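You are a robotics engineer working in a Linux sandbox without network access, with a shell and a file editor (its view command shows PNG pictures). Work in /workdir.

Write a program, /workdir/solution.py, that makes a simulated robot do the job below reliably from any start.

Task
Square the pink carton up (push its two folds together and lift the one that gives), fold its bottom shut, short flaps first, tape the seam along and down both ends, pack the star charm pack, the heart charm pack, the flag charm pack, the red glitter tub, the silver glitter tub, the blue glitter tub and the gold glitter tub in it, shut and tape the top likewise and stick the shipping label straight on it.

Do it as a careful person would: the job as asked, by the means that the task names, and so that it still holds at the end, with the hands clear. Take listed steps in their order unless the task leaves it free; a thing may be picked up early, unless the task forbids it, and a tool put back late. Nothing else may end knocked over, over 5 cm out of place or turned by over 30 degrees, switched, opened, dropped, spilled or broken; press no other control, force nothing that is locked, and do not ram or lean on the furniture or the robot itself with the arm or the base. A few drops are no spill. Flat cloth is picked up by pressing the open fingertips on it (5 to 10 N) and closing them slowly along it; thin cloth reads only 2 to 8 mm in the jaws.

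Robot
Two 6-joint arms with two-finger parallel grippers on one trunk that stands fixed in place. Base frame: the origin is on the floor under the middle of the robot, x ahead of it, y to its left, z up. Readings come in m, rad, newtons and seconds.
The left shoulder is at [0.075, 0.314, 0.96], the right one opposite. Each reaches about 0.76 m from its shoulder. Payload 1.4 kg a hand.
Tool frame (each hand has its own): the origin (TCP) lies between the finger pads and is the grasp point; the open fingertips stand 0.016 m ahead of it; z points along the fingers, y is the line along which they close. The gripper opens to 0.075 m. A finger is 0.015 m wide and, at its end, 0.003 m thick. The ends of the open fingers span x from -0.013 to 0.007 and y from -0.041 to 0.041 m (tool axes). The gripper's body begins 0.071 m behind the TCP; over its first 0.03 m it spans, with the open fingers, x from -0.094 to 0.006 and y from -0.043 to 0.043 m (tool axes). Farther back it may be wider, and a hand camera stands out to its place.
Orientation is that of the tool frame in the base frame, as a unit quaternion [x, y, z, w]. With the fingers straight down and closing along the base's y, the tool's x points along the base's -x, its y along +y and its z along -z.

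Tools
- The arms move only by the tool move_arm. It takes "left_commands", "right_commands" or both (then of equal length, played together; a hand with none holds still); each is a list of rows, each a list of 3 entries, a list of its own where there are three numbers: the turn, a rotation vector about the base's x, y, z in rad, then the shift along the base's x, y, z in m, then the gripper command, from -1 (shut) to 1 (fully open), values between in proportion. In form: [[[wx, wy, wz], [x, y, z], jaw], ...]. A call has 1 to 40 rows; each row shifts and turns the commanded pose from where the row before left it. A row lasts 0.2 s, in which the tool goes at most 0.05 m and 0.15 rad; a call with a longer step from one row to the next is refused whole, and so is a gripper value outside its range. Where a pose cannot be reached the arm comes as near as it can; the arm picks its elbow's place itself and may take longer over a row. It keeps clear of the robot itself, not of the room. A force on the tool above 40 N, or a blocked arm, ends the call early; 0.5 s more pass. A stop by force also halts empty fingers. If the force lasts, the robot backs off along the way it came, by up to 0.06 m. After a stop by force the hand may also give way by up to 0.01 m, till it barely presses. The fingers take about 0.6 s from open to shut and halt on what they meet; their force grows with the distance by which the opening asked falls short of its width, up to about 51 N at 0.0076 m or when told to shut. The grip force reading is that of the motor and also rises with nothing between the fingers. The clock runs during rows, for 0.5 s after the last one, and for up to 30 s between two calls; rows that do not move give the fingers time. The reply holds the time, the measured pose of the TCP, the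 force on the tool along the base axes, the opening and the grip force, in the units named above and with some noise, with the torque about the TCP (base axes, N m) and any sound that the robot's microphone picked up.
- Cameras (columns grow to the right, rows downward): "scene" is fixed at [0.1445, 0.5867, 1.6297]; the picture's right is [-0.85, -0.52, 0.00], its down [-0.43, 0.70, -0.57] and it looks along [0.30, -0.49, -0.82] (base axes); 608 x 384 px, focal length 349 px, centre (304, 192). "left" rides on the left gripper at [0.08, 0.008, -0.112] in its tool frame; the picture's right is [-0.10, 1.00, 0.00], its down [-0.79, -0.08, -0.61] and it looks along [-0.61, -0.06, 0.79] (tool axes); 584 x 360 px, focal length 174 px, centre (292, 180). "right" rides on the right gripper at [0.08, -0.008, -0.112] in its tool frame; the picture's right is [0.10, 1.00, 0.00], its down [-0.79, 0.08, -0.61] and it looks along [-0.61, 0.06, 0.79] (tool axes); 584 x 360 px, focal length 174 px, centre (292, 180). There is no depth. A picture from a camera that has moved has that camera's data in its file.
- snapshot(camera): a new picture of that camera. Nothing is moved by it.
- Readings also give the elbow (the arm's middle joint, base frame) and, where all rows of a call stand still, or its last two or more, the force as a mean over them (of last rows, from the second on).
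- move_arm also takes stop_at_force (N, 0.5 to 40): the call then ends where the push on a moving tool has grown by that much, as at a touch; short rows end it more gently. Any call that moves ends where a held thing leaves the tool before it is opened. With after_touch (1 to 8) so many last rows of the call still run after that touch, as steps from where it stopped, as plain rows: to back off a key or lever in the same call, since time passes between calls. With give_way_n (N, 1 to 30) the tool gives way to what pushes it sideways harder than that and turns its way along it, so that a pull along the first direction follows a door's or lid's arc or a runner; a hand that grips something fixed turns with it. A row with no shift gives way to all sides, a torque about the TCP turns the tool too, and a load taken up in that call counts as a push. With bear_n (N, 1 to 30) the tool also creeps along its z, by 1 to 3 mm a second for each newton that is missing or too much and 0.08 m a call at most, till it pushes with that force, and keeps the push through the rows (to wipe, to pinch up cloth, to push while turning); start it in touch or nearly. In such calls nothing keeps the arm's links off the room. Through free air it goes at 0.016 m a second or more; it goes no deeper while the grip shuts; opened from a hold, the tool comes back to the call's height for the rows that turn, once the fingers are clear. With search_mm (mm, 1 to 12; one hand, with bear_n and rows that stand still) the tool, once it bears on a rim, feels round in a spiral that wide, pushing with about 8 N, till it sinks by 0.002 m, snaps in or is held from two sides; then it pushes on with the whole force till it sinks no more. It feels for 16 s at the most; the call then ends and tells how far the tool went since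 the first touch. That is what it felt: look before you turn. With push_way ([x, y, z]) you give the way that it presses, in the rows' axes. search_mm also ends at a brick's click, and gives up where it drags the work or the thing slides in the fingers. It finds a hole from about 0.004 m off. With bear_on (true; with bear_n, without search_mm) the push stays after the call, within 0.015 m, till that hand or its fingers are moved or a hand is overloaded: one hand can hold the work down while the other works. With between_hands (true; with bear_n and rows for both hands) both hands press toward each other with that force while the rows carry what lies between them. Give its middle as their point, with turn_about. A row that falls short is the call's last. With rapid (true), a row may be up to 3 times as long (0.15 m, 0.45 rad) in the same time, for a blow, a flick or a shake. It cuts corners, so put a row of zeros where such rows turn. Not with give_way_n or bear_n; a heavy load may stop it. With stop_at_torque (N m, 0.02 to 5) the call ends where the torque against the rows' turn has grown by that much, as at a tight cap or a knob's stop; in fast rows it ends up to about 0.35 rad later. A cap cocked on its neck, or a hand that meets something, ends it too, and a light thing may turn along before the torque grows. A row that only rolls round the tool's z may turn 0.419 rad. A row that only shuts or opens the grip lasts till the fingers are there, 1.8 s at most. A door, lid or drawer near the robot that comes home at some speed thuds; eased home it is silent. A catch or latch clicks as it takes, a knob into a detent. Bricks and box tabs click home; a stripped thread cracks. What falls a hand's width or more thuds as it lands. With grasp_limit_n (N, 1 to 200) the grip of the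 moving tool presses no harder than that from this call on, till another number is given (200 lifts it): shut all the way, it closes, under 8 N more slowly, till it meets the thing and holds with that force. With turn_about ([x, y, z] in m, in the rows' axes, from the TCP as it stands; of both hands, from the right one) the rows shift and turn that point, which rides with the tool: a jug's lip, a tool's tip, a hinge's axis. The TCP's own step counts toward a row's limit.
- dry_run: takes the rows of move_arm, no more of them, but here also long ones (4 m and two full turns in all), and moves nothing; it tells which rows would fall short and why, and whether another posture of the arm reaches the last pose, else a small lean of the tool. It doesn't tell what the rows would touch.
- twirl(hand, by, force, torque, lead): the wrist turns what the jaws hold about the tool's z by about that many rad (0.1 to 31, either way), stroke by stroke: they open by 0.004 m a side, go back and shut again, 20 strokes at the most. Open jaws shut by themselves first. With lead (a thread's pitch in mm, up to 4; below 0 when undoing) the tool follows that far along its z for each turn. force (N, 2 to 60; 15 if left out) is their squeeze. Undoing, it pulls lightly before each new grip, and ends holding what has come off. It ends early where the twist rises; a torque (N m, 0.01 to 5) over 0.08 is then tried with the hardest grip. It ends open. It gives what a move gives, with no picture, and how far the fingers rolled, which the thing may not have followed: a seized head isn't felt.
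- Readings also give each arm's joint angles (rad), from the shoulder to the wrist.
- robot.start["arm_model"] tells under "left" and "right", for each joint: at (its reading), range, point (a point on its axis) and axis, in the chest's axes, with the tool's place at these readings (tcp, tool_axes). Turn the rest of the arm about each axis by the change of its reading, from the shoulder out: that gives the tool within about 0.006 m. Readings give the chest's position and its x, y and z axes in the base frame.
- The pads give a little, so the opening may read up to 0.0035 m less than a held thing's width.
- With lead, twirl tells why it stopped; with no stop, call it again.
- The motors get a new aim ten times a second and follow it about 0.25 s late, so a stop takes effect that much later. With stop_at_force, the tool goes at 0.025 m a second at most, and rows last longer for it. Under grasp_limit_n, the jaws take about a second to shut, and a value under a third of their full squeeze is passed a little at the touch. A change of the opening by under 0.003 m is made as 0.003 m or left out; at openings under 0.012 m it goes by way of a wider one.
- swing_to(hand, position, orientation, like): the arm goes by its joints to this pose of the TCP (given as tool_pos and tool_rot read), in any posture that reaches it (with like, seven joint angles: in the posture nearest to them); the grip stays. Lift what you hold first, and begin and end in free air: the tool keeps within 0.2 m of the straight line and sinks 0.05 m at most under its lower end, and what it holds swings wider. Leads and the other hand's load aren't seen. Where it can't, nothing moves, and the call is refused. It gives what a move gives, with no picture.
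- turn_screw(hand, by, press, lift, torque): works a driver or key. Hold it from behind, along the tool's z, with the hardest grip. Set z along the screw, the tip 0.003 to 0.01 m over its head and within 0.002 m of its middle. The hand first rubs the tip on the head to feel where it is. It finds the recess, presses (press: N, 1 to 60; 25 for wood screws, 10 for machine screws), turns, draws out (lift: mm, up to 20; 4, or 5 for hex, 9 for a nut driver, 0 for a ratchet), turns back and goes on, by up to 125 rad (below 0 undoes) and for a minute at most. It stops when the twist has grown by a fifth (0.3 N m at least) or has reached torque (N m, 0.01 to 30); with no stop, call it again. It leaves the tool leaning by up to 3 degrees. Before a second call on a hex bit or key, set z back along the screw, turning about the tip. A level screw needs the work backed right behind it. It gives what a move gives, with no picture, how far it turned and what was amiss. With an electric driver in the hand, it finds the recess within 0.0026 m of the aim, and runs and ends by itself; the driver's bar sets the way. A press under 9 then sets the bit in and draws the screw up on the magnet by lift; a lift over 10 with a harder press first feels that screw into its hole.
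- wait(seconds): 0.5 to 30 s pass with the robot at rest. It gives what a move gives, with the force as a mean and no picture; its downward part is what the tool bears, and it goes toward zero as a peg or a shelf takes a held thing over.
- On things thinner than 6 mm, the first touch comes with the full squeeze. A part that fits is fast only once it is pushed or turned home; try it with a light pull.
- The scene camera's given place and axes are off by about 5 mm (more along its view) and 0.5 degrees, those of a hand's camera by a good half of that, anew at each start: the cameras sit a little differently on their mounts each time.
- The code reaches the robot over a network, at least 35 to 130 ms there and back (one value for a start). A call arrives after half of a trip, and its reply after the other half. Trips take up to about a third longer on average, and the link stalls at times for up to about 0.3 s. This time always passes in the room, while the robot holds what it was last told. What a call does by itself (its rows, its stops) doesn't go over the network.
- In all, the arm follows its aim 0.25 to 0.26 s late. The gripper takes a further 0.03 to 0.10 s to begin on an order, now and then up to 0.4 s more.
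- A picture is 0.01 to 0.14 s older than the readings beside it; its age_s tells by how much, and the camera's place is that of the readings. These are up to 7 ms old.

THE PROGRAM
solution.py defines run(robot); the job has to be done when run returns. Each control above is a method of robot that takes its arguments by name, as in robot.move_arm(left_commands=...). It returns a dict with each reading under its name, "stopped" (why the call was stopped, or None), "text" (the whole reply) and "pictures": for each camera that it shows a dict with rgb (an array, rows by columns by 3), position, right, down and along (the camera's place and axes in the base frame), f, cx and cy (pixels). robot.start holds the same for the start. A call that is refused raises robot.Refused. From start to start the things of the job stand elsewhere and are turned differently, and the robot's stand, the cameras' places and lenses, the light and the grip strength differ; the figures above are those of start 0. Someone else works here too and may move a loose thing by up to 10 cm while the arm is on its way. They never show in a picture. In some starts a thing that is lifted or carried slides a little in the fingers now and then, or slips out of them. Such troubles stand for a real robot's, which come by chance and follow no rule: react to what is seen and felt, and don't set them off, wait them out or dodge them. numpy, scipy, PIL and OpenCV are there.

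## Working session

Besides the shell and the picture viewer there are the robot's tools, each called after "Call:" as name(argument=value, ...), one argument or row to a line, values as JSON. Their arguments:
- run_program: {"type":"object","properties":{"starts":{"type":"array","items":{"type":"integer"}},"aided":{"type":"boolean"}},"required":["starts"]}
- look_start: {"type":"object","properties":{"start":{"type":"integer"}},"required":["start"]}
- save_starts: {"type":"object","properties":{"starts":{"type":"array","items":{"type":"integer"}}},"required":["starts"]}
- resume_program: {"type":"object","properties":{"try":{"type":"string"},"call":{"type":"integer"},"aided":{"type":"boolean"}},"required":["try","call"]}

Start 0 reads:
time: 0.0
left_tool_pos: [0.2265, 0.4963, 1.0034]
left_tool_rot: [-0.005, 1.0, 0.005, -0.002]
left_contact_force: [-0.3, 0.0, 0.1]
left_ft_torque: [0.0, -0.02, 0.02]
left_width: 0.075
left_finger_force: 0.0
left_joint angles: [-0.747, 0.059, 0.0, 1.672, 1.405, 1.58, -0.737]
left_elbow: [0.086, 0.324, 1.2238]
right_tool_pos: [0.2696, -0.0531, 0.9786]
right_tool_rot: [-0.003, 1.0, 0.0, 0.004]
right_contact_force: [-1.3, 0.1, -0.6]
right_ft_torque: [-0.02, 0.0, 0.01]
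right_width: 0.075
right_finger_force: 0.1
right_joint angles: [0.775, 0.311, 0.0, 1.47, 1.356, 1.578, 0.768]
right_elbow: [0.132, -0.2299, 1.2111]
chest position: [0.0001, 0.0002, 0.96]
chest axes: [[1.0, 0.0, 0.0], [0.0, 1.0, 0.0], [0.0, 0.0, 1.0]]
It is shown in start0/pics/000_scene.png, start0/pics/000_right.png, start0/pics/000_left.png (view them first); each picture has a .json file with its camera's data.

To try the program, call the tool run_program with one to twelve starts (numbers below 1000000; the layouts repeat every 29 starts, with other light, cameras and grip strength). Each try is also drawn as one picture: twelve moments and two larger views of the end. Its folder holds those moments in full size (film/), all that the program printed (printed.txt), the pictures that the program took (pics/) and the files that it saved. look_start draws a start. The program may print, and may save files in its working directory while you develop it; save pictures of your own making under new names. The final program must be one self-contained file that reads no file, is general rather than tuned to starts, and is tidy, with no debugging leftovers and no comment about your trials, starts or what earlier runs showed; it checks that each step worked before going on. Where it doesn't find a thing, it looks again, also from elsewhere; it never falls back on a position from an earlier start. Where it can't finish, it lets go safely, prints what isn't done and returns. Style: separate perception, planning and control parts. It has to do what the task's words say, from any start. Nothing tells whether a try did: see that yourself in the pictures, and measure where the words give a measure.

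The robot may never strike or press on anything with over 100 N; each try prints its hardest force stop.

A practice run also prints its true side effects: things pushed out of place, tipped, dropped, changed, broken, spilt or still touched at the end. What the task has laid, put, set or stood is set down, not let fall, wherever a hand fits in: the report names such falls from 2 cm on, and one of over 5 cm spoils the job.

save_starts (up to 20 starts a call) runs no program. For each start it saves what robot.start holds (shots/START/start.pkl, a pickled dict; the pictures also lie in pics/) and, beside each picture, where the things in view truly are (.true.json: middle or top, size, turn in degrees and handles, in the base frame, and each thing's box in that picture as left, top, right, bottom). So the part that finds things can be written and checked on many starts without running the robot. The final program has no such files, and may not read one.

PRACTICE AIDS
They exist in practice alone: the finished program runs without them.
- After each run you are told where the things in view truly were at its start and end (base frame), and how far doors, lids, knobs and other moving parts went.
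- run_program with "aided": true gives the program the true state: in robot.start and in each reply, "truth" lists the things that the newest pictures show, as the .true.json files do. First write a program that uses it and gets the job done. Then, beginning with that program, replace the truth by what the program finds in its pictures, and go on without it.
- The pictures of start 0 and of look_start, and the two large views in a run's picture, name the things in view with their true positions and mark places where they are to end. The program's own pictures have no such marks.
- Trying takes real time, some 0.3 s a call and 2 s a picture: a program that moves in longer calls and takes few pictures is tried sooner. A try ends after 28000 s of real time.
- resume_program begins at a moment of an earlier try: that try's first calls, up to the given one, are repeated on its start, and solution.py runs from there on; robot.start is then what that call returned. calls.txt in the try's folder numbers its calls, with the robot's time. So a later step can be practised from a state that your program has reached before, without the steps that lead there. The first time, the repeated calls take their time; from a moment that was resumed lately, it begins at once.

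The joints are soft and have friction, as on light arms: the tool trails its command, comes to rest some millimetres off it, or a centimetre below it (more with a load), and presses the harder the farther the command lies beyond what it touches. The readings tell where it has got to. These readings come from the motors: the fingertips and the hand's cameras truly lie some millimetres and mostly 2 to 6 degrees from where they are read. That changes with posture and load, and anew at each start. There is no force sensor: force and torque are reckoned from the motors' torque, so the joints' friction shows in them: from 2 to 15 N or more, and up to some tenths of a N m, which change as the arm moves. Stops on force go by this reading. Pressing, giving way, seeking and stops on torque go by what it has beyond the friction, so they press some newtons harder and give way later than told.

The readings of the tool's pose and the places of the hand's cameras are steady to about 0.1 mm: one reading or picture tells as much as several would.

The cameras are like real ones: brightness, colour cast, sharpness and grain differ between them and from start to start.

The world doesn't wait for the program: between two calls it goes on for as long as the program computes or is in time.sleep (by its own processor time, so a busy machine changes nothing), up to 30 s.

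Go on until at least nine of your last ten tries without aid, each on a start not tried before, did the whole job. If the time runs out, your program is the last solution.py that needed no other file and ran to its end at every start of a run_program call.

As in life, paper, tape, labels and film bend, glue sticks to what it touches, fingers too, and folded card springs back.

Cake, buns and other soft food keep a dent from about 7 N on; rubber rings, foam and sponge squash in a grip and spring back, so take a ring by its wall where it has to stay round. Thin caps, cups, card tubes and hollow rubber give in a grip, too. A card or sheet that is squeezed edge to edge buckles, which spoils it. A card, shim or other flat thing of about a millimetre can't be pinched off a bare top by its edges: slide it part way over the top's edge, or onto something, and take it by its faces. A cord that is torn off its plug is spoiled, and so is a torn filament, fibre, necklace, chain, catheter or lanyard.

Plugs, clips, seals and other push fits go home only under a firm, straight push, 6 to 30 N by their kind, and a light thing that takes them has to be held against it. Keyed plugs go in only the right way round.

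```bash
cd /workdir; ls -laR . | head -50; nproc; free -g; python3 -V; pip list 2>/dev/null | head -50
```

```text
.:
total 16
drwxr-xr-x  4 agent agent 4096 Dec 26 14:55 .
drwxr-xr-x 22 root  root  4096 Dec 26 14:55 ..
drwxr-xr-x  2 agent agent 4096 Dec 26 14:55 pics
drwxr-xr-x  3 agent agent 4096 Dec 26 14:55 start0

./pics:
total 8
drwxr-xr-x 2 agent agent 4096 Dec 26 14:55 .
drwxr-xr-x 4 agent agent 4096 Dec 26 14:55 ..

./start0:
total 12
drwxr-xr-x 3 agent agent 4096 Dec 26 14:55 .
drwxr-xr-x 4 agent agent 4096 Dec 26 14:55 ..
drwxr-xr-x 2 agent agent 4096 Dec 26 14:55 pics

./start0/pics:
total 1008
drwxr-xr-x 2 agent agent   4096 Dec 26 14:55 .
drwxr-xr-x 3 agent agent   4096 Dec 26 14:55 ..
-rw-r--r-- 1 agent agent    199 Jan  1  1970 000_left.json
-rw-r--r-- 1 agent agent 346231 Jan  1  1970 000_left.png
-rw-r--r-- 1 agent agent    200 Jan  1  1970 000_right.json
-rw-r--r-- 1 agent agent 288182 Jan  1  1970 000_right.png
-rw-r--r-- 1 agent agent    198 Jan  1  1970 000_scene.json
-rw-r--r-- 1 agent agent 369387 Jan  1  1970 000_scene.png
2
               total        used        free      shared  buff/cache   available
Mem:               3           0           3           0           0           3
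Swap:              0           0           0
Python 3.13.15
```

View /workdir/start0/pics/000_scene.png

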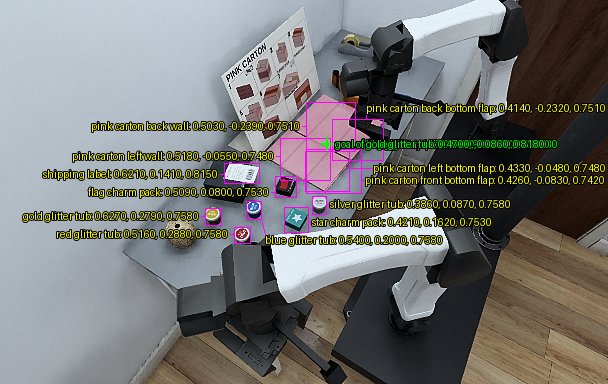

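View /workdir/start0/pics/000_right.png

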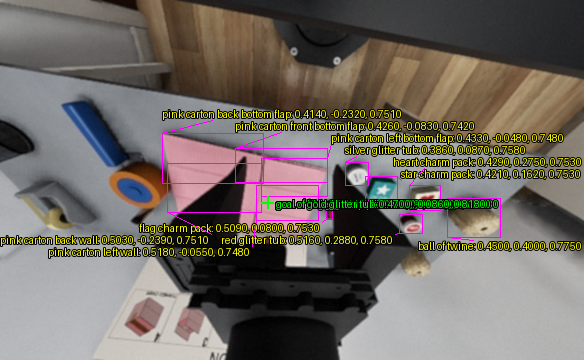

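View /workdir/start0/pics/000_left.png

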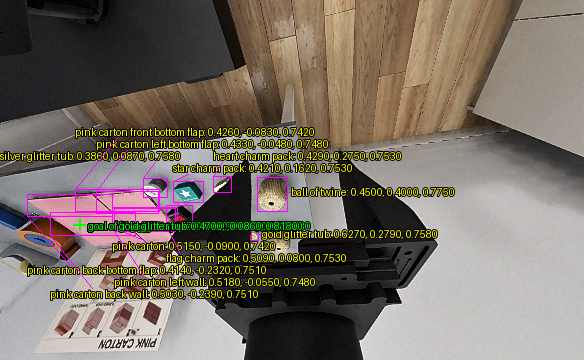

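Call:
save_starts(
  starts=[0,1,2,3,4,5,6,7,8,9,10,11,12,13,14,15,16,17,18,19],
)

```text
shots/0: start.pkl, pics/000_scene.true.json, pics/000_right.true.json, pics/000_left.true.json
shots/1: start.pkl, pics/000_scene.true.json, pics/000_right.true.json, pics/000_left.true.json
shots/2: start.pkl, pics/000_scene.true.json, pics/000_right.true.json, pics/000_left.true.json
shots/3: start.pkl, pics/000_scene.true.json, pics/000_right.true.json, pics/000_left.true.json
shots/4: start.pkl, pics/000_scene.true.json, pics/000_right.true.json, pics/000_left.true.json
shots/5: start.pkl, pics/000_scene.true.json, pics/000_right.true.json, pics/000_left.true.json
shots/6: start.pkl, pics/000_scene.true.json, pics/000_right.true.json, pics/000_left.true.json
shots/7: start.pkl, pics/000_scene.true.json, pics/000_right.true.json, pics/000_left.true.json
shots/8: start.pkl, pics/000_scene.true.json, pics/000_right.true.json, pics/000_left.true.json
shots/9: start.pkl, pics/000_scene.true.json, pics/000_right.true.json, pics/000_left.true.json
shots/10: start.pkl, pics/000_scene.true.json, pics/000_right.true.json, pics/000_left.true.json
shots/11: start.pkl, pics/000_scene.true.json, pics/000_right.true.json, pics/000_left.true.json
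shots/12: start.pkl, pics/000_scene.true.json, pics/000_right.true.json, pics/000_left.true.json
shots/13: start.pkl, pics/000_scene.true.json, pics/000_right.true.json, pics/000_left.true.json
shots/14: start.pkl, pics/000_scene.true.json, pics/000_right.true.json, pics/000_left.true.json
shots/15: start.pkl, pics/000_scene.true.json, pics/000_right.true.json, pics/000_left.true.json
shots/16: start.pkl, pics/000_scene.true.json, pics/000_right.true.json, pics/000_left.true.json
shots/17: start.pkl, pics/000_scene.true.json, pics/000_right.true.json, pics/000_left.true.json
shots/18: start.pkl, pics/000_scene.true.json, pics/000_right.true.json, pics/000_left.true.json
shots/19: start.pkl, pics/000_scene.true.json, pics/000_right.true.json, pics/000_left.true.json
```

```bash
cd /workdir; cat start0/pics/*.json; ls -R shots | head -40; python3 -c "import numpy, scipy, cv2, PIL; print(numpy.__version__, scipy.__version__, cv2.__version__, PIL.__version__)"; which gcc g++; python3 -c "import matplotlib"; python3 -c "import mujoco"
```

```text
{"position": [0.1471, 0.5024, 1.1156], "right": [0.0866, 0.9962, 0.0093], "down": [0.7901, -0.0744, 0.6085], "along": [0.6068, -0.0454, -0.7936], "f": 173.7, "cx": 292.0, "cy": 180.0, "age_s": 0.053}{"position": [0.1895, -0.0614, 1.0887], "right": [-0.1046, 0.9945, -0.0019], "down": [0.7817, 0.0834, 0.6181], "along": [0.6149, 0.0631, -0.7862], "f": 173.7, "cx": 292.0, "cy": 180.0, "age_s": 0.026}{"position": [0.1445, 0.5867, 1.6297], "right": [-0.8545, -0.5195, 0.0], "down": [-0.4273, 0.7028, -0.5688], "along": [0.2955, -0.486, -0.8225], "f": 348.9, "cx": 304.0, "cy": 192.0, "age_s": 0.092}shots:
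0
1
10
11
12
13
14
15
16
17
18
19
2
3
4
5
6
7
8
9

shots/0:
pics
start.pkl

shots/0/pics:
000_left.json
000_left.png
000_left.true.json
000_right.json
000_right.png
000_right.true.json
000_scene.json
000_scene.png
000_scene.true.json

shots/1:
pics
start.pkl
2.3.5 1.16.1 4.12.0 12.3.0which: no gcc in (/usr/local/sbin:/usr/local/bin:/usr/sbin:/usr/bin:/sbin:/bin)
which: no g++ in (/usr/local/sbin:/usr/local/bin:/usr/sbin:/usr/bin:/sbin:/bin)
Traceback (most recent call last):
  File "<string>", line 1, in <module>
    import matplotlib
ModuleNotFoundError: No module named 'matplotlib'
```

Call:
save_starts(
  starts=[20,21,22,23,24,25,26,27,28],
)

```text
shots/20: start.pkl, pics/000_scene.true.json, pics/000_right.true.json, pics/000_left.true.json
shots/21: start.pkl, pics/000_scene.true.json, pics/000_right.true.json, pics/000_left.true.json
shots/22: start.pkl, pics/000_scene.true.json, pics/000_right.true.json, pics/000_left.true.json
shots/23: start.pkl, pics/000_scene.true.json, pics/000_right.true.json, pics/000_left.true.json
shots/24: start.pkl, pics/000_scene.true.json, pics/000_right.true.json, pics/000_left.true.json
shots/25: start.pkl, pics/000_scene.true.json, pics/000_right.true.json, pics/000_left.true.json
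shots/26: start.pkl, pics/000_scene.true.json, pics/000_right.true.json, pics/000_left.true.json
shots/27: start.pkl, pics/000_scene.true.json, pics/000_right.true.json, pics/000_left.true.json
shots/28: start.pkl, pics/000_scene.true.json, pics/000_right.true.json, pics/000_left.true.json
```

```bash
cd /workdir; mkdir -p v; cat > up.py <<'E'
import sys
from PIL import Image
p=sys.argv[1]; out=sys.argv[2]; s=float(sys.argv[3])
im=Image.open(p)
if len(sys.argv)>4:
    im=im.crop(tuple(map(int,sys.argv[4:8])))
im=im.resize((int(im.width*s),int(im.height*s)),Image.LANCZOS); im.save(out)
E
python3 up.py shots/0/pics/000_scene.png v/a.png 4 110 10 460 290; python3 up.py shots/0/pics/000_right.png v/b.png 2.5
```

```text
(no output)
```

View /workdir/v/a.png

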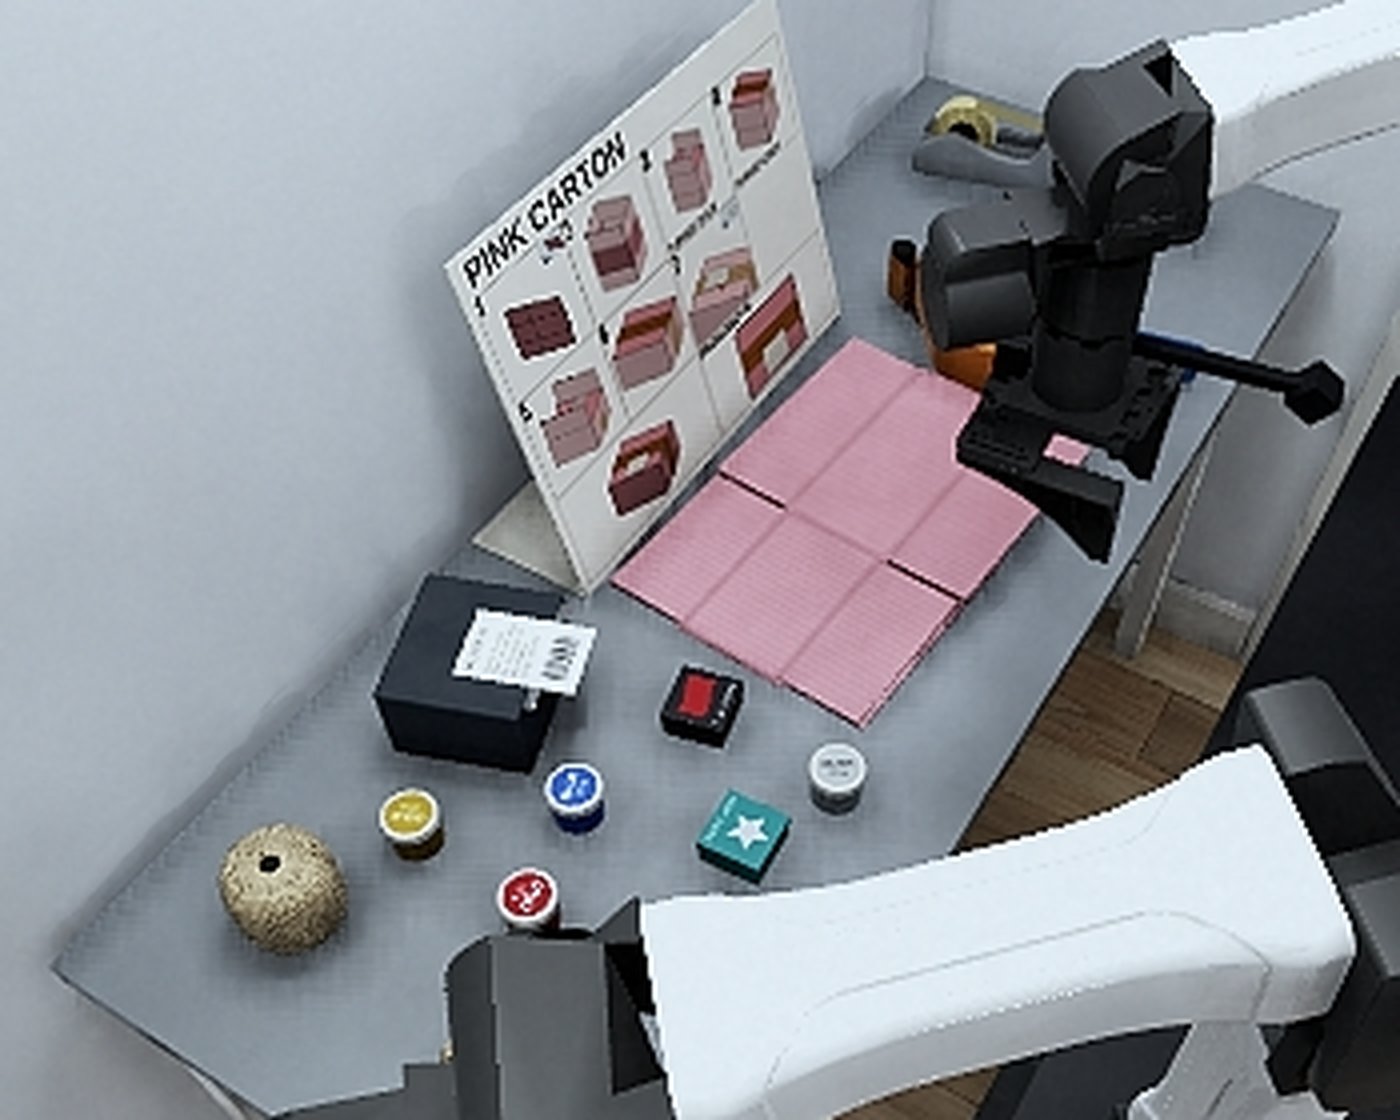

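View /workdir/v/b.png

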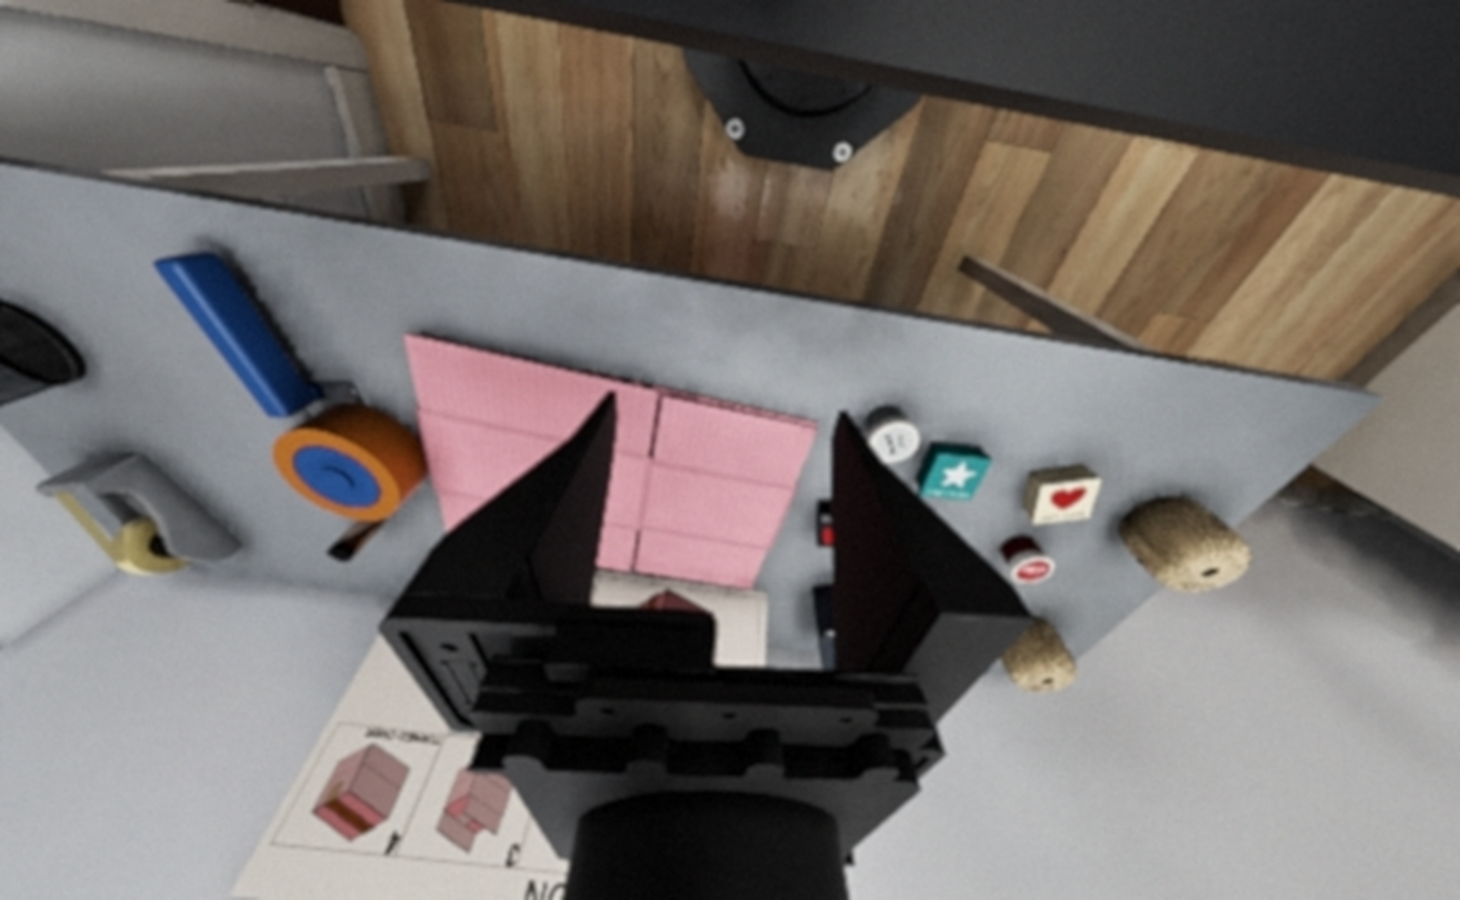

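```bash
cd /workdir; cat > mont.py <<'E'
import sys
from PIL import Image, ImageDraw
def mont(paths,out,cols,crop=None,s=1,labels=None):
    ims=[]
    for i,p in enumerate(paths):
        im=Image.open(p).convert('RGB')
        if crop: im=im.crop(crop)
        im=im.resize((int(im.width*s),int(im.height*s)),Image.LANCZOS)
        ImageDraw.Draw(im).text((3,3),labels[i] if labels else p[-28:],fill=(255,255,0),stroke_width=1,stroke_fill=(0,0,0))
        ims.append(im)
    w=max(i.width for i in ims);h=max(i.height for i in ims)
    rows=(len(ims)+cols-1)//cols
    M=Image.new('RGB',(w*cols,h*rows))
    for i,im in enumerate(ims): M.paste(im,((i%cols)*w,(i//cols)*h))
    M.save(out)
if __name__=='__main__':
    mont(sys.argv[4:],sys.argv[1],int(sys.argv[2]),None,float(sys.argv[3]))
E
python3 -c "
from mont import *
mont([f'shots/{i}/pics/000_scene.png' for i in range(0,15)],'v/a.png',4,(80,0,520,330),1.05)
mont([f'shots/{i}/pics/000_scene.png' for i in range(15,29)],'v/b.png',4,(80,0,520,330),1.05)
"
python3 - <<'E'
import json,glob
names=set()
for i in range(29):
    T={}
    for f in glob.glob(f'/workdir/shots/{i}/pics/*.true.json'):
        for t in json.load(open(f))['things']: T[t['name']]=t
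    names|=set(T)
    c=T['pink carton']
    print(i,c['centre'],c['size'],c['yaw'],T['pink carton inside']['top'],T['pink carton inside']['size'],[ (k,T[k]['centre'],T[k].get('yaw')) for k in T if 'label' in k or 'tape' in k])
print(names)
E
```

```text
0 [0.515, -0.09, 0.742] [0.22, 0.101, 0.004] -95.0 [0.47, -0.086, 0.818] [0.208, 0.138] [('shipping label', [0.621, 0.141, 0.815], -70.0)]
1 [0.525, -0.235, 0.742] [0.22, 0.101, 0.004] -90.0 [0.48, -0.235, 0.818] [0.208, 0.138] [('shipping label', [0.673, 0.02, 0.815], -90.0)]Traceback (most recent call last):
  File "<stdin>", line 8, in <module>
KeyError: 'pink carton'
```

View /workdir/v/a.png

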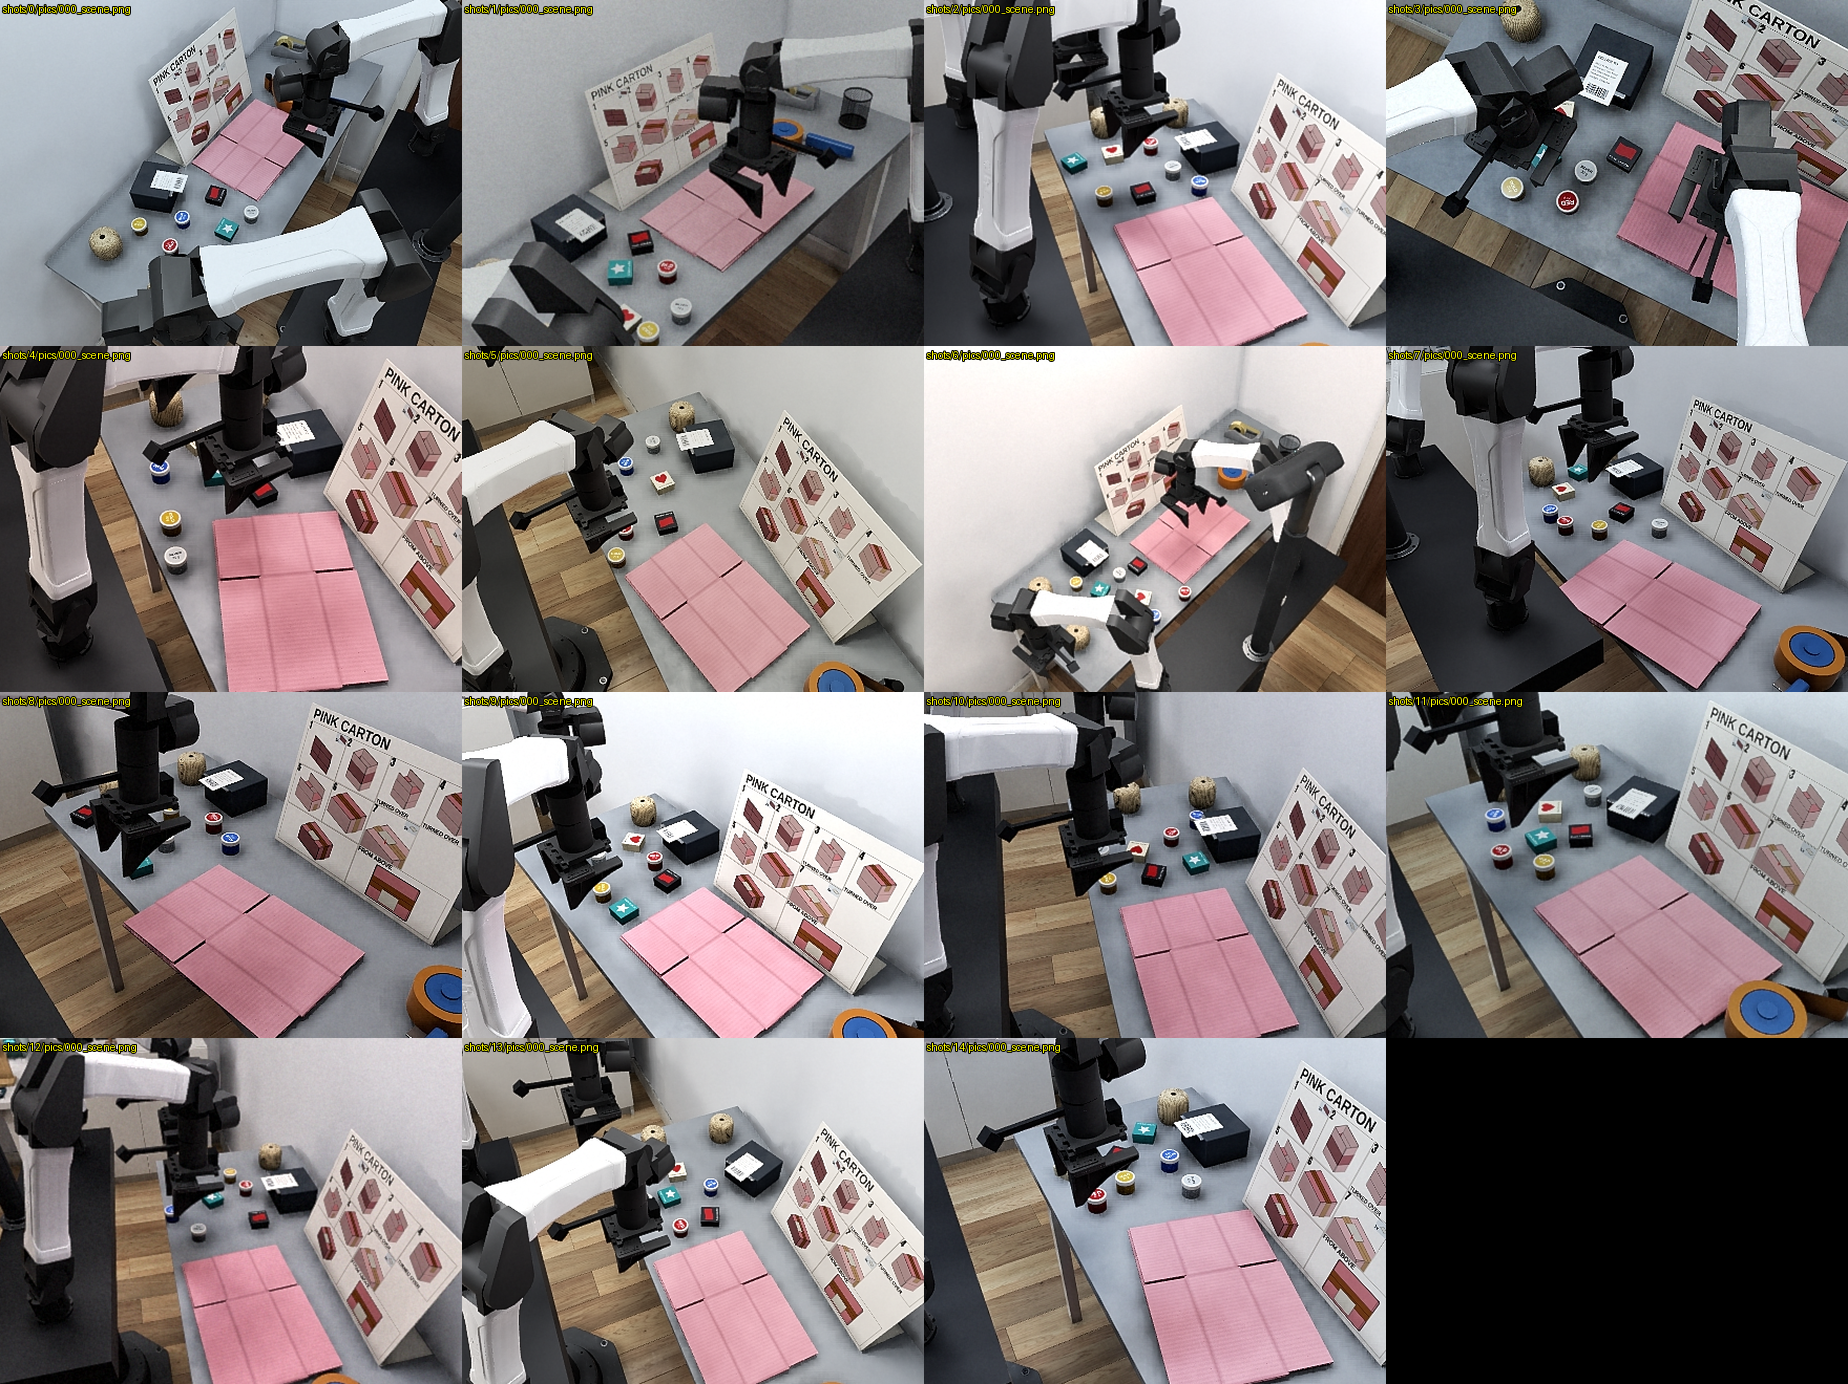

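View /workdir/v/b.png

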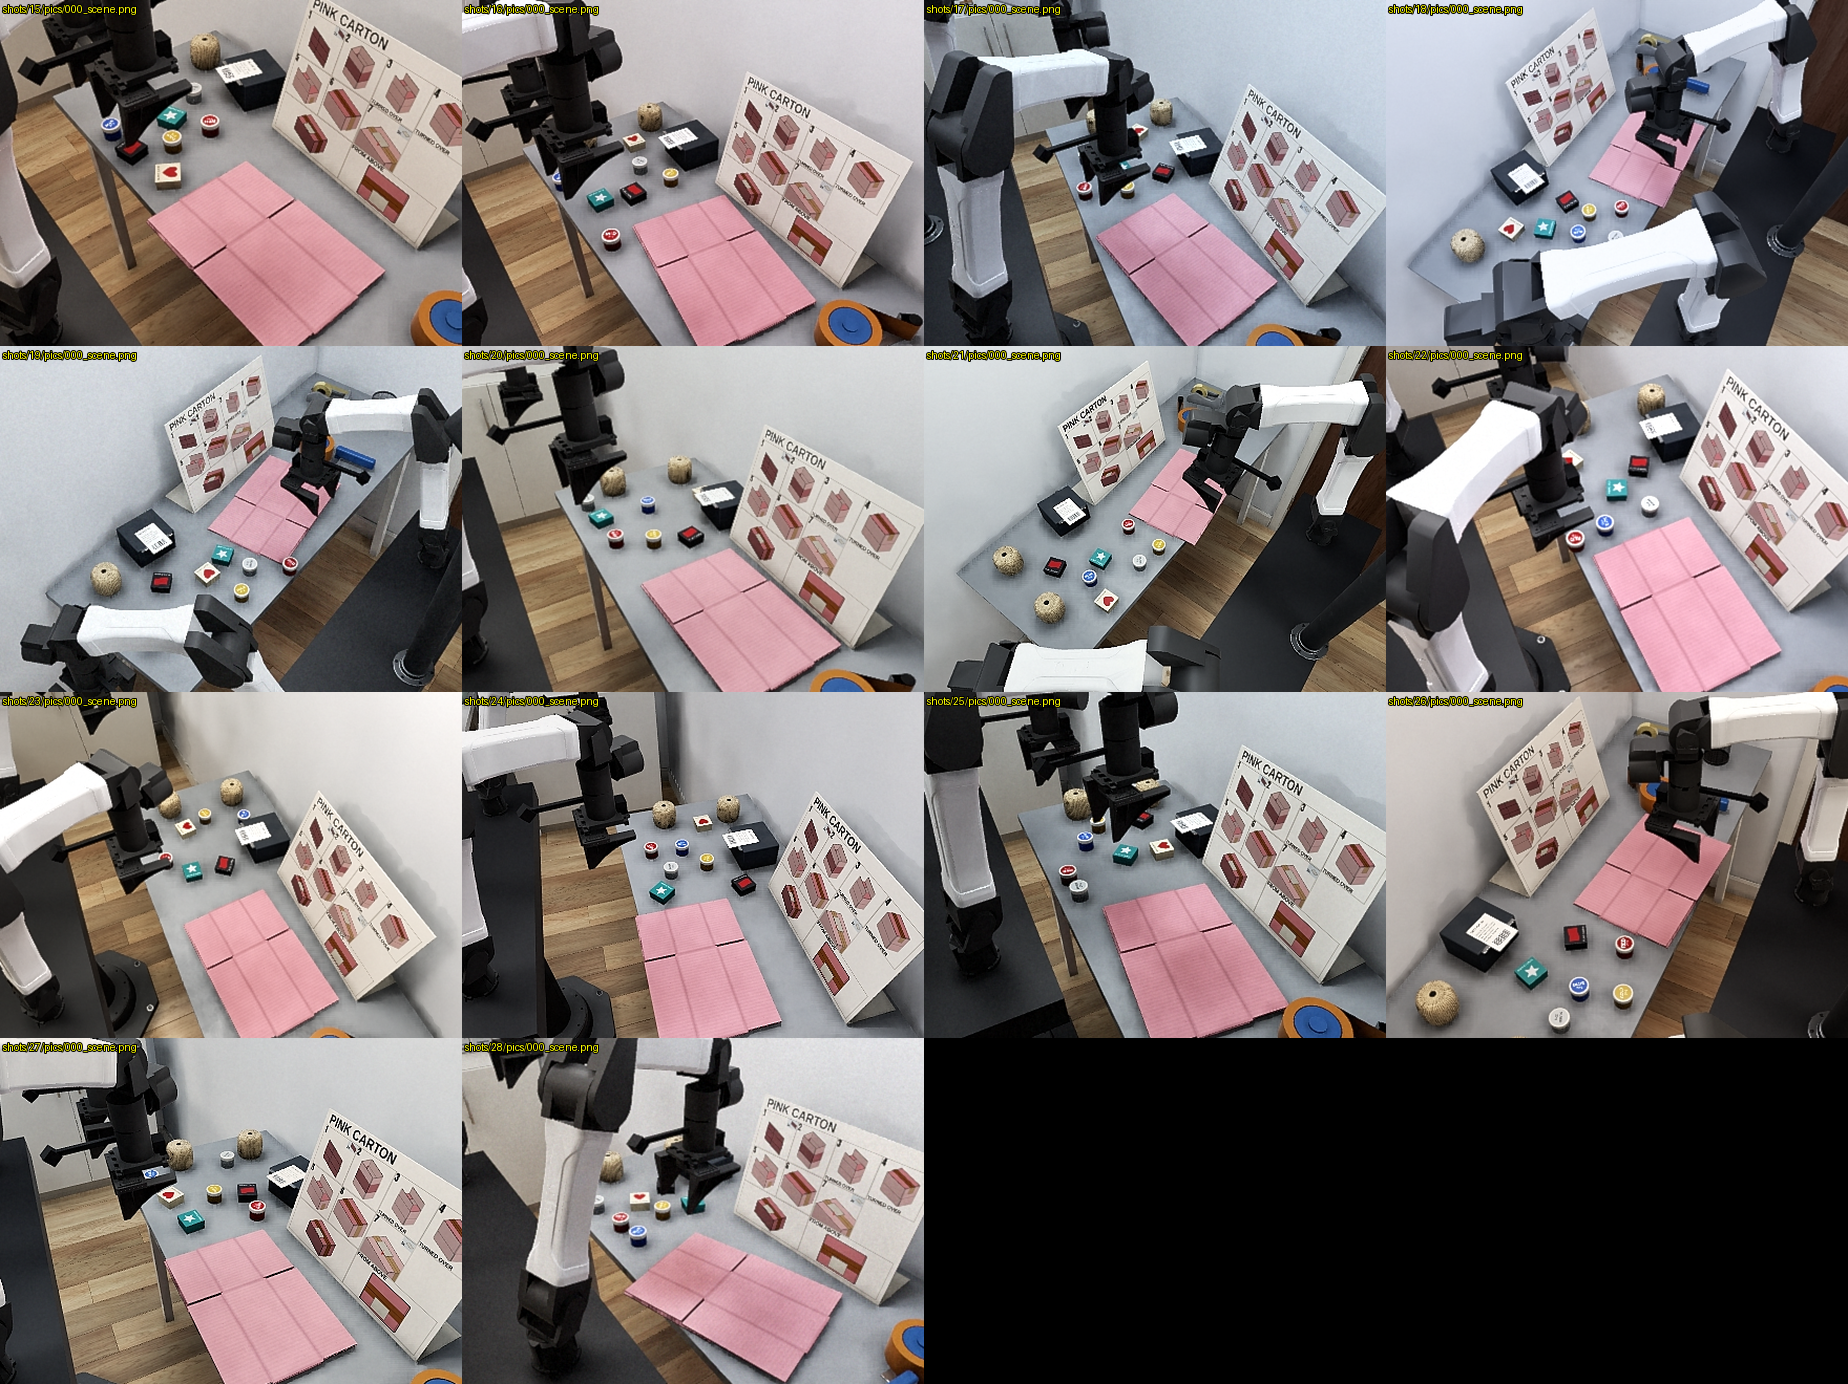

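```bash
cd /workdir; python3 - <<'E'
import json,glob,pickle,numpy as np
names={}
for i in range(29):
    T={}
    for f in glob.glob(f'/workdir/shots/{i}/pics/*.true.json'):
        for t in json.load(open(f))['things']: T[t['name']]=t
    for k in T: names.setdefault(k,[]).append(T[k])
    c=T.get('pink carton',{})
    d=pickle.load(open(f'shots/{i}/start.pkl','rb'))
    print(i,c.get('centre'),c.get('yaw'),T.get('pink carton inside',{}).get('top'),[ (k[:8],T[k].get('centre'),T[k].get('yaw')) for k in T if 'label' in k or 'tape' in k], d['chest position'], d['pictures']['scene']['position'].round(2), d['pictures']['scene']['f'],d['pictures']['left']['f'],d['pictures']['right']['f'],d['pictures']['scene']['rgb'].shape,d['pictures']['left']['rgb'].shape)
for k,v in names.items():
    t=dict(v[0]); t.pop('box',None)
    print(len(v),t)
E
```

```text
0 [0.515, -0.09, 0.742] -95.0 [0.47, -0.086, 0.818] [('shipping', [0.621, 0.141, 0.815], -70.0)] [0.0001, 0.0002, 0.96] [0.14 0.59 1.63] 348.9 173.7 173.7 (384, 608, 3) (360, 584, 3)
1 [0.525, -0.235, 0.742] -90.0 [0.48, -0.235, 0.818] [('shipping', [0.673, 0.02, 0.815], -90.0)] [-0.0001, 0.0001, 0.9602] [-0.09  0.51  1.61] 527.5 173.7 173.7 (384, 608, 3) (360, 584, 3)
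2 None None [0.38, -0.185, 0.818] [('shipping', [0.573, 0.07, 0.815], -90.0)] [-0.0, -0.0, 0.9599] [ 0.12 -0.78  1.44] 424.9 173.7 173.7 (384, 608, 3) (360, 584, 3)
3 [0.437, -0.142, 0.742] -91.0 [0.392, -0.141, 0.818] [('shipping', [0.554, 0.112, 0.815], -88.0)] [0.0, -0.0001, 0.9599] [ 0.19 -0.11  1.75] 523.0 173.7 173.7 (384, 608, 3) (360, 584, 3)
4 None None [0.414, -0.215, 0.818] [('shipping', [0.589, 0.011, 0.815], -97.0)] [-0.0001, 0.0, 0.9601] [ 0.13 -0.73  1.54] 502.7 173.7 173.7 (384, 608, 3) (360, 584, 3)
5 [0.504, -0.208, 0.742] -79.0 [0.46, -0.217, 0.818] [('shipping', [0.683, 0.137, 0.815], -102.0)] [-0.0001, 0.0, 0.96] [ 0.28 -0.62  1.65] 408.0 173.7 173.7 (384, 608, 3) (360, 584, 3)
6 [0.425, -0.185, 0.742] -90.0 [0.38, -0.185, 0.818] [('shipping', [0.573, 0.07, 0.815], -90.0)] [-0.0, 0.0001, 0.9599] [-0.32  0.72  2.3 ] 527.5 173.7 173.7 (384, 608, 3) (360, 584, 3)
7 None None [0.293, -0.275, 0.818] [('shipping', [0.571, 0.065, 0.815], -90.0)] [0.0001, -0.0, 0.9598] [-0.08 -0.8   1.4 ] 406.4 173.7 173.7 (384, 608, 3) (360, 584, 3)
8 [0.485, -0.244, 0.742] -83.0 [0.44, -0.249, 0.818] [('shipping', [0.744, 0.068, 0.815], -92.0)] [-0.0, -0.0, 0.96] [ 0.1  -0.79  1.4 ] 472.9 173.7 173.7 (384, 608, 3) (360, 584, 3)
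9 [0.495, -0.134, 0.742] -87.0 [0.45, -0.136, 0.818] [('shipping', [0.647, 0.134, 0.815], -93.0)] [-0.0001, 0.0, 0.9601] [ 0.1  -0.63  1.47] 411.6 173.7 173.7 (384, 608, 3) (360, 584, 3)
10 [0.525, -0.135, 0.742] -90.0 [0.48, -0.135, 0.818] [('shipping', [0.673, 0.12, 0.815], -90.0)] [-0.0001, -0.0, 0.96] [ 0.31 -0.72  1.5 ] 438.8 173.7 173.7 (384, 608, 3) (360, 584, 3)
11 [0.477, -0.186, 0.742] -86.0 [0.433, -0.19, 0.818] [('shipping', [0.627, 0.01, 0.815], -66.0)] [0.0, -0.0, 0.96] [ 0.12 -0.74  1.41] 495.0 173.7 173.7 (384, 608, 3) (360, 584, 3)
12 [0.443, -0.225, 0.742] -87.0 [0.398, -0.228, 0.818] [('shipping', [0.623, 0.07, 0.815], -90.0)] [-0.0001, 0.0001, 0.9598] [ 0.28 -0.83  1.46] 377.0 173.7 173.7 (384, 608, 3) (360, 584, 3)
13 [0.533, -0.14, 0.742] -90.0 [0.489, -0.14, 0.818] [('shipping', [0.732, 0.116, 0.815], -70.0)] [-0.0001, -0.0, 0.9599] [ 0.3  -0.56  1.63] 390.2 173.7 173.7 (384, 608, 3) (360, 584, 3)
14 [0.548, -0.272, 0.742] -103.0 [0.504, -0.262, 0.818] [('shipping', [0.695, 0.023, 0.815], -92.0)] [0.0, -0.0, 0.96] [ 0.18 -0.82  1.46] 501.8 173.7 173.7 (384, 608, 3) (360, 584, 3)
15 [0.444, -0.24, 0.742] -88.0 [0.399, -0.241, 0.818] [('shipping', [0.691, 0.058, 0.815], -104.0)] [0.0001, 0.0001, 0.9598] [ 0.08 -0.71  1.49] 480.2 173.7 173.7 (384, 608, 3) (360, 584, 3)
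16 None None [0.508, -0.203, 0.818] [('shipping', [0.684, 0.074, 0.815], -95.0)] [0.0002, -0.0, 0.96] [ 0.17 -0.72  1.45] 392.8 173.7 173.7 (384, 608, 3) (360, 584, 3)
17 [0.449, -0.149, 0.742] -77.0 [0.406, -0.159, 0.818] [('shipping', [0.635, 0.082, 0.815], -95.0)] [-0.0, 0.0, 0.9601] [ 0.2  -0.69  1.5 ] 365.8 173.7 173.7 (384, 608, 3) (360, 584, 3)
18 [0.405, -0.112, 0.742] -87.0 [0.36, -0.115, 0.818] [('shipping', [0.642, 0.135, 0.815], -107.0)] [0.0001, 0.0001, 0.96] [0.1  0.56 1.64] 348.6 173.7 173.7 (384, 608, 3) (360, 584, 3)
19 [0.522, -0.22, 0.742] -83.0 [0.477, -0.225, 0.818] [('shipping', [0.685, 0.062, 0.815], -101.0)] [-0.0, 0.0001, 0.96] [-0.1   0.67  1.95] 527.5 173.7 173.7 (384, 608, 3) (360, 584, 3)
20 [0.536, -0.272, 0.742] -87.0 [0.491, -0.275, 0.818] [('shipping', [0.689, -0.021, 0.815], -96.0)] [0.0001, 0.0, 0.9601] [ 0.17 -0.84  1.4 ] 399.9 173.7 173.7 (384, 608, 3) (360, 584, 3)
21 [0.494, -0.222, 0.742] -84.0 [0.45, -0.227, 0.818] [('shipping', [0.721, 0.043, 0.815], -101.0)] [-0.0002, -0.0, 0.9599] [0.08 0.42 1.67] 331.3 173.7 173.7 (384, 608, 3) (360, 584, 3)
22 None None [0.453, -0.149, 0.818] [('shipping', [0.667, 0.192, 0.815], -96.0)] [0.0, 0.0, 0.9599] [ 0.21 -0.53  1.62] 429.3 173.7 173.7 (384, 608, 3) (360, 584, 3)
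23 [0.528, -0.268, 0.742] -86.0 [0.483, -0.271, 0.818] [('shipping', [0.681, -0.002, 0.815], -94.0)] [0.0001, -0.0001, 0.96] [ 0.33 -0.67  1.66] 357.5 173.7 173.7 (384, 608, 3) (360, 584, 3)
24 [0.503, -0.235, 0.742] -92.0 [0.459, -0.233, 0.818] [('shipping', [0.723, 0.02, 0.815], -90.0)] [0.0001, -0.0002, 0.96] [ 0.35 -0.79  1.53] 368.6 173.7 173.7 (384, 608, 3) (360, 584, 3)
25 [0.431, -0.277, 0.742] -97.0 [0.387, -0.272, 0.818] [('shipping', [0.614, -0.031, 0.815], -88.0)] [-0.0, -0.0001, 0.9602] [ 0.12 -0.84  1.42] 414.3 173.7 173.7 (384, 608, 3) (360, 584, 3)
26 [0.422, -0.236, 0.742] -95.0 [0.378, -0.233, 0.818] [('shipping', [0.64, 0.049, 0.815], -95.0)] [0.0, -0.0003, 0.9602] [0.12 0.5  1.69] 488.2 173.7 173.7 (384, 608, 3) (360, 584, 3)
27 None None [0.465, -0.171, 0.818] [('shipping', [0.745, 0.026, 0.815], -80.0)] [0.0, -0.0, 0.9601] [ 0.24 -0.74  1.43] 406.7 173.7 173.7 (384, 608, 3) (360, 584, 3)
28 [0.4, -0.202, 0.742] -73.0 [0.358, -0.215, 0.818] [('shipping', [0.634, 0.146, 0.815], -87.0)] [-0.0001, -0.0, 0.96] [-0.02 -0.74  1.38] 419.5 173.7 173.7 (384, 608, 3) (360, 584, 3)
23 {'name': 'pink carton', 'centre': [0.515, -0.09, 0.742], 'size': [0.22, 0.101, 0.004], 'yaw': -95.0, 'tilt': 0, 'foot_top_z': [0.74, 0.743]}
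29 {'name': 'star charm pack', 'centre': [0.421, 0.162, 0.753], 'size': [0.05, 0.05, 0.026], 'yaw': 93.0, 'tilt': 0, 'foot_top_z': [0.74, 0.766]}
29 {'name': 'pink carton inside', 'top': [0.47, -0.086, 0.818], 'size': [0.208, 0.138], 'yaw': -95.0}
29 {'name': 'heart charm pack', 'centre': [0.429, 0.275, 0.753], 'size': [0.05, 0.05, 0.026], 'yaw': 112.0, 'tilt': 0, 'foot_top_z': [0.74, 0.766]}
29 {'name': 'flag charm pack', 'centre': [0.509, 0.08, 0.753], 'size': [0.05, 0.05, 0.026], 'yaw': -77.0, 'tilt': 0, 'foot_top_z': [0.74, 0.766]}
29 {'name': 'red glitter tub', 'centre': [0.516, 0.288, 0.758], 'size': [0.04, 0.04, 0.036], 'yaw': 105.0, 'tilt': 0, 'foot_top_z': [0.74, 0.776]}
29 {'name': 'silver glitter tub', 'centre': [0.386, 0.087, 0.758], 'size': [0.04, 0.04, 0.036], 'yaw': -147.0, 'tilt': 0, 'foot_top_z': [0.74, 0.776]}
29 {'name': 'blue glitter tub', 'centre': [0.54, 0.2, 0.758], 'size': [0.04, 0.04, 0.036], 'yaw': -71.0, 'tilt': 0, 'foot_top_z': [0.74, 0.776]}
29 {'name': 'gold glitter tub', 'centre': [0.627, 0.279, 0.758], 'size': [0.04, 0.04, 0.036], 'yaw': 29.0, 'tilt': 0, 'foot_top_z': [0.74, 0.776]}
29 {'name': 'shipping label', 'centre': [0.621, 0.141, 0.815], 'size': [0.06, 0.09, 0.0], 'yaw': -70.0, 'tilt': 0, 'foot_top_z': [0.814, 0.816]}
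29 {'name': 'pink carton left bottom flap', 'centre': [0.433, -0.048, 0.748], 'handles': [[0.401, -0.069, 0.749]], 'moves': 'turns', 'axis': [-0.08, -1.0, 0.03], 'pivot': [0.471, -0.051, 0.748], 'now': 0.0, 'shut_open': [90.0, 0.0]}
29 {'name': 'pink carton front bottom flap', 'centre': [0.426, -0.083, 0.742], 'handles': [[0.399, -0.045, 0.742]], 'moves': 'turns', 'axis': [0.08, 1.0, 0.0], 'pivot': [0.464, -0.086, 0.742], 'now': 0.0, 'shut_open': [90.0, 0.0]}
27 {'name': 'pink carton back bottom flap', 'centre': [0.414, -0.232, 0.751], 'handles': [[0.382, -0.265, 0.751]], 'moves': 'turns', 'axis': [-0.08, -1.0, 0.0], 'pivot': [0.452, -0.235, 0.751], 'now': 0.0, 'shut_open': [90.0, 0.0]}
22 {'name': 'ball of twine', 'centre': [0.45, 0.4, 0.775], 'size': [0.073, 0.073, 0.07], 'yaw': 40.0, 'tilt': 0, 'foot_top_z': [0.74, 0.81]}
29 {'name': 'pink carton left wall', 'centre': [0.518, -0.055, 0.748], 'moves': 'turns', 'axis': [-1.0, 0.08, 0.0], 'pivot': [0.512, -0.129, 0.749], 'now': 2.0, 'shut_open': [90.0, 0.0]}
12 {'name': 'pink carton back wall', 'centre': [0.503, -0.239, 0.751], 'moves': 'turns', 'axis': [-1.0, 0.08, 0.0], 'pivot': [0.494, -0.349, 0.749], 'now': 178.0, 'shut_open': [90.0, 0.0]}
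21 {'name': 'pink carton left top flap', 'centre': [0.61, -0.2, 0.748], 'handles': [[0.64, -0.2, 0.748]], 'moves': 'turns', 'axis': [0.0, 1.0, -0.03], 'pivot': [0.572, -0.2, 0.748], 'now': 0.0, 'shut_open': [90.0, 0.0]}
5 {'name': 'pink carton front top flap', 'centre': [0.514, -0.185, 0.742], 'handles': [[0.544, -0.185, 0.742]], 'moves': 'turns', 'axis': [0.0, -1.0, 0.0], 'pivot': [0.476, -0.185, 0.742], 'now': 0.0, 'shut_open': [90.0, 0.0]}
6 {'name': 'pink carton right bottom flap', 'centre': [0.316, -0.377, 0.744], 'handles': [[0.296, -0.345, 0.744]], 'moves': 'turns', 'axis': [0.32, 0.95, -0.03], 'pivot': [0.352, -0.389, 0.744], 'now': -0.0, 'shut_open': [90.0, 0.0]}
```

```bash
cd /workdir; python3 up.py shots/14/pics/000_scene.png v/a.png 5 370 10 608 330; python3 up.py shots/8/pics/000_scene.png v/b.png 4 330 0 608 384
```

```text
(no output)
```

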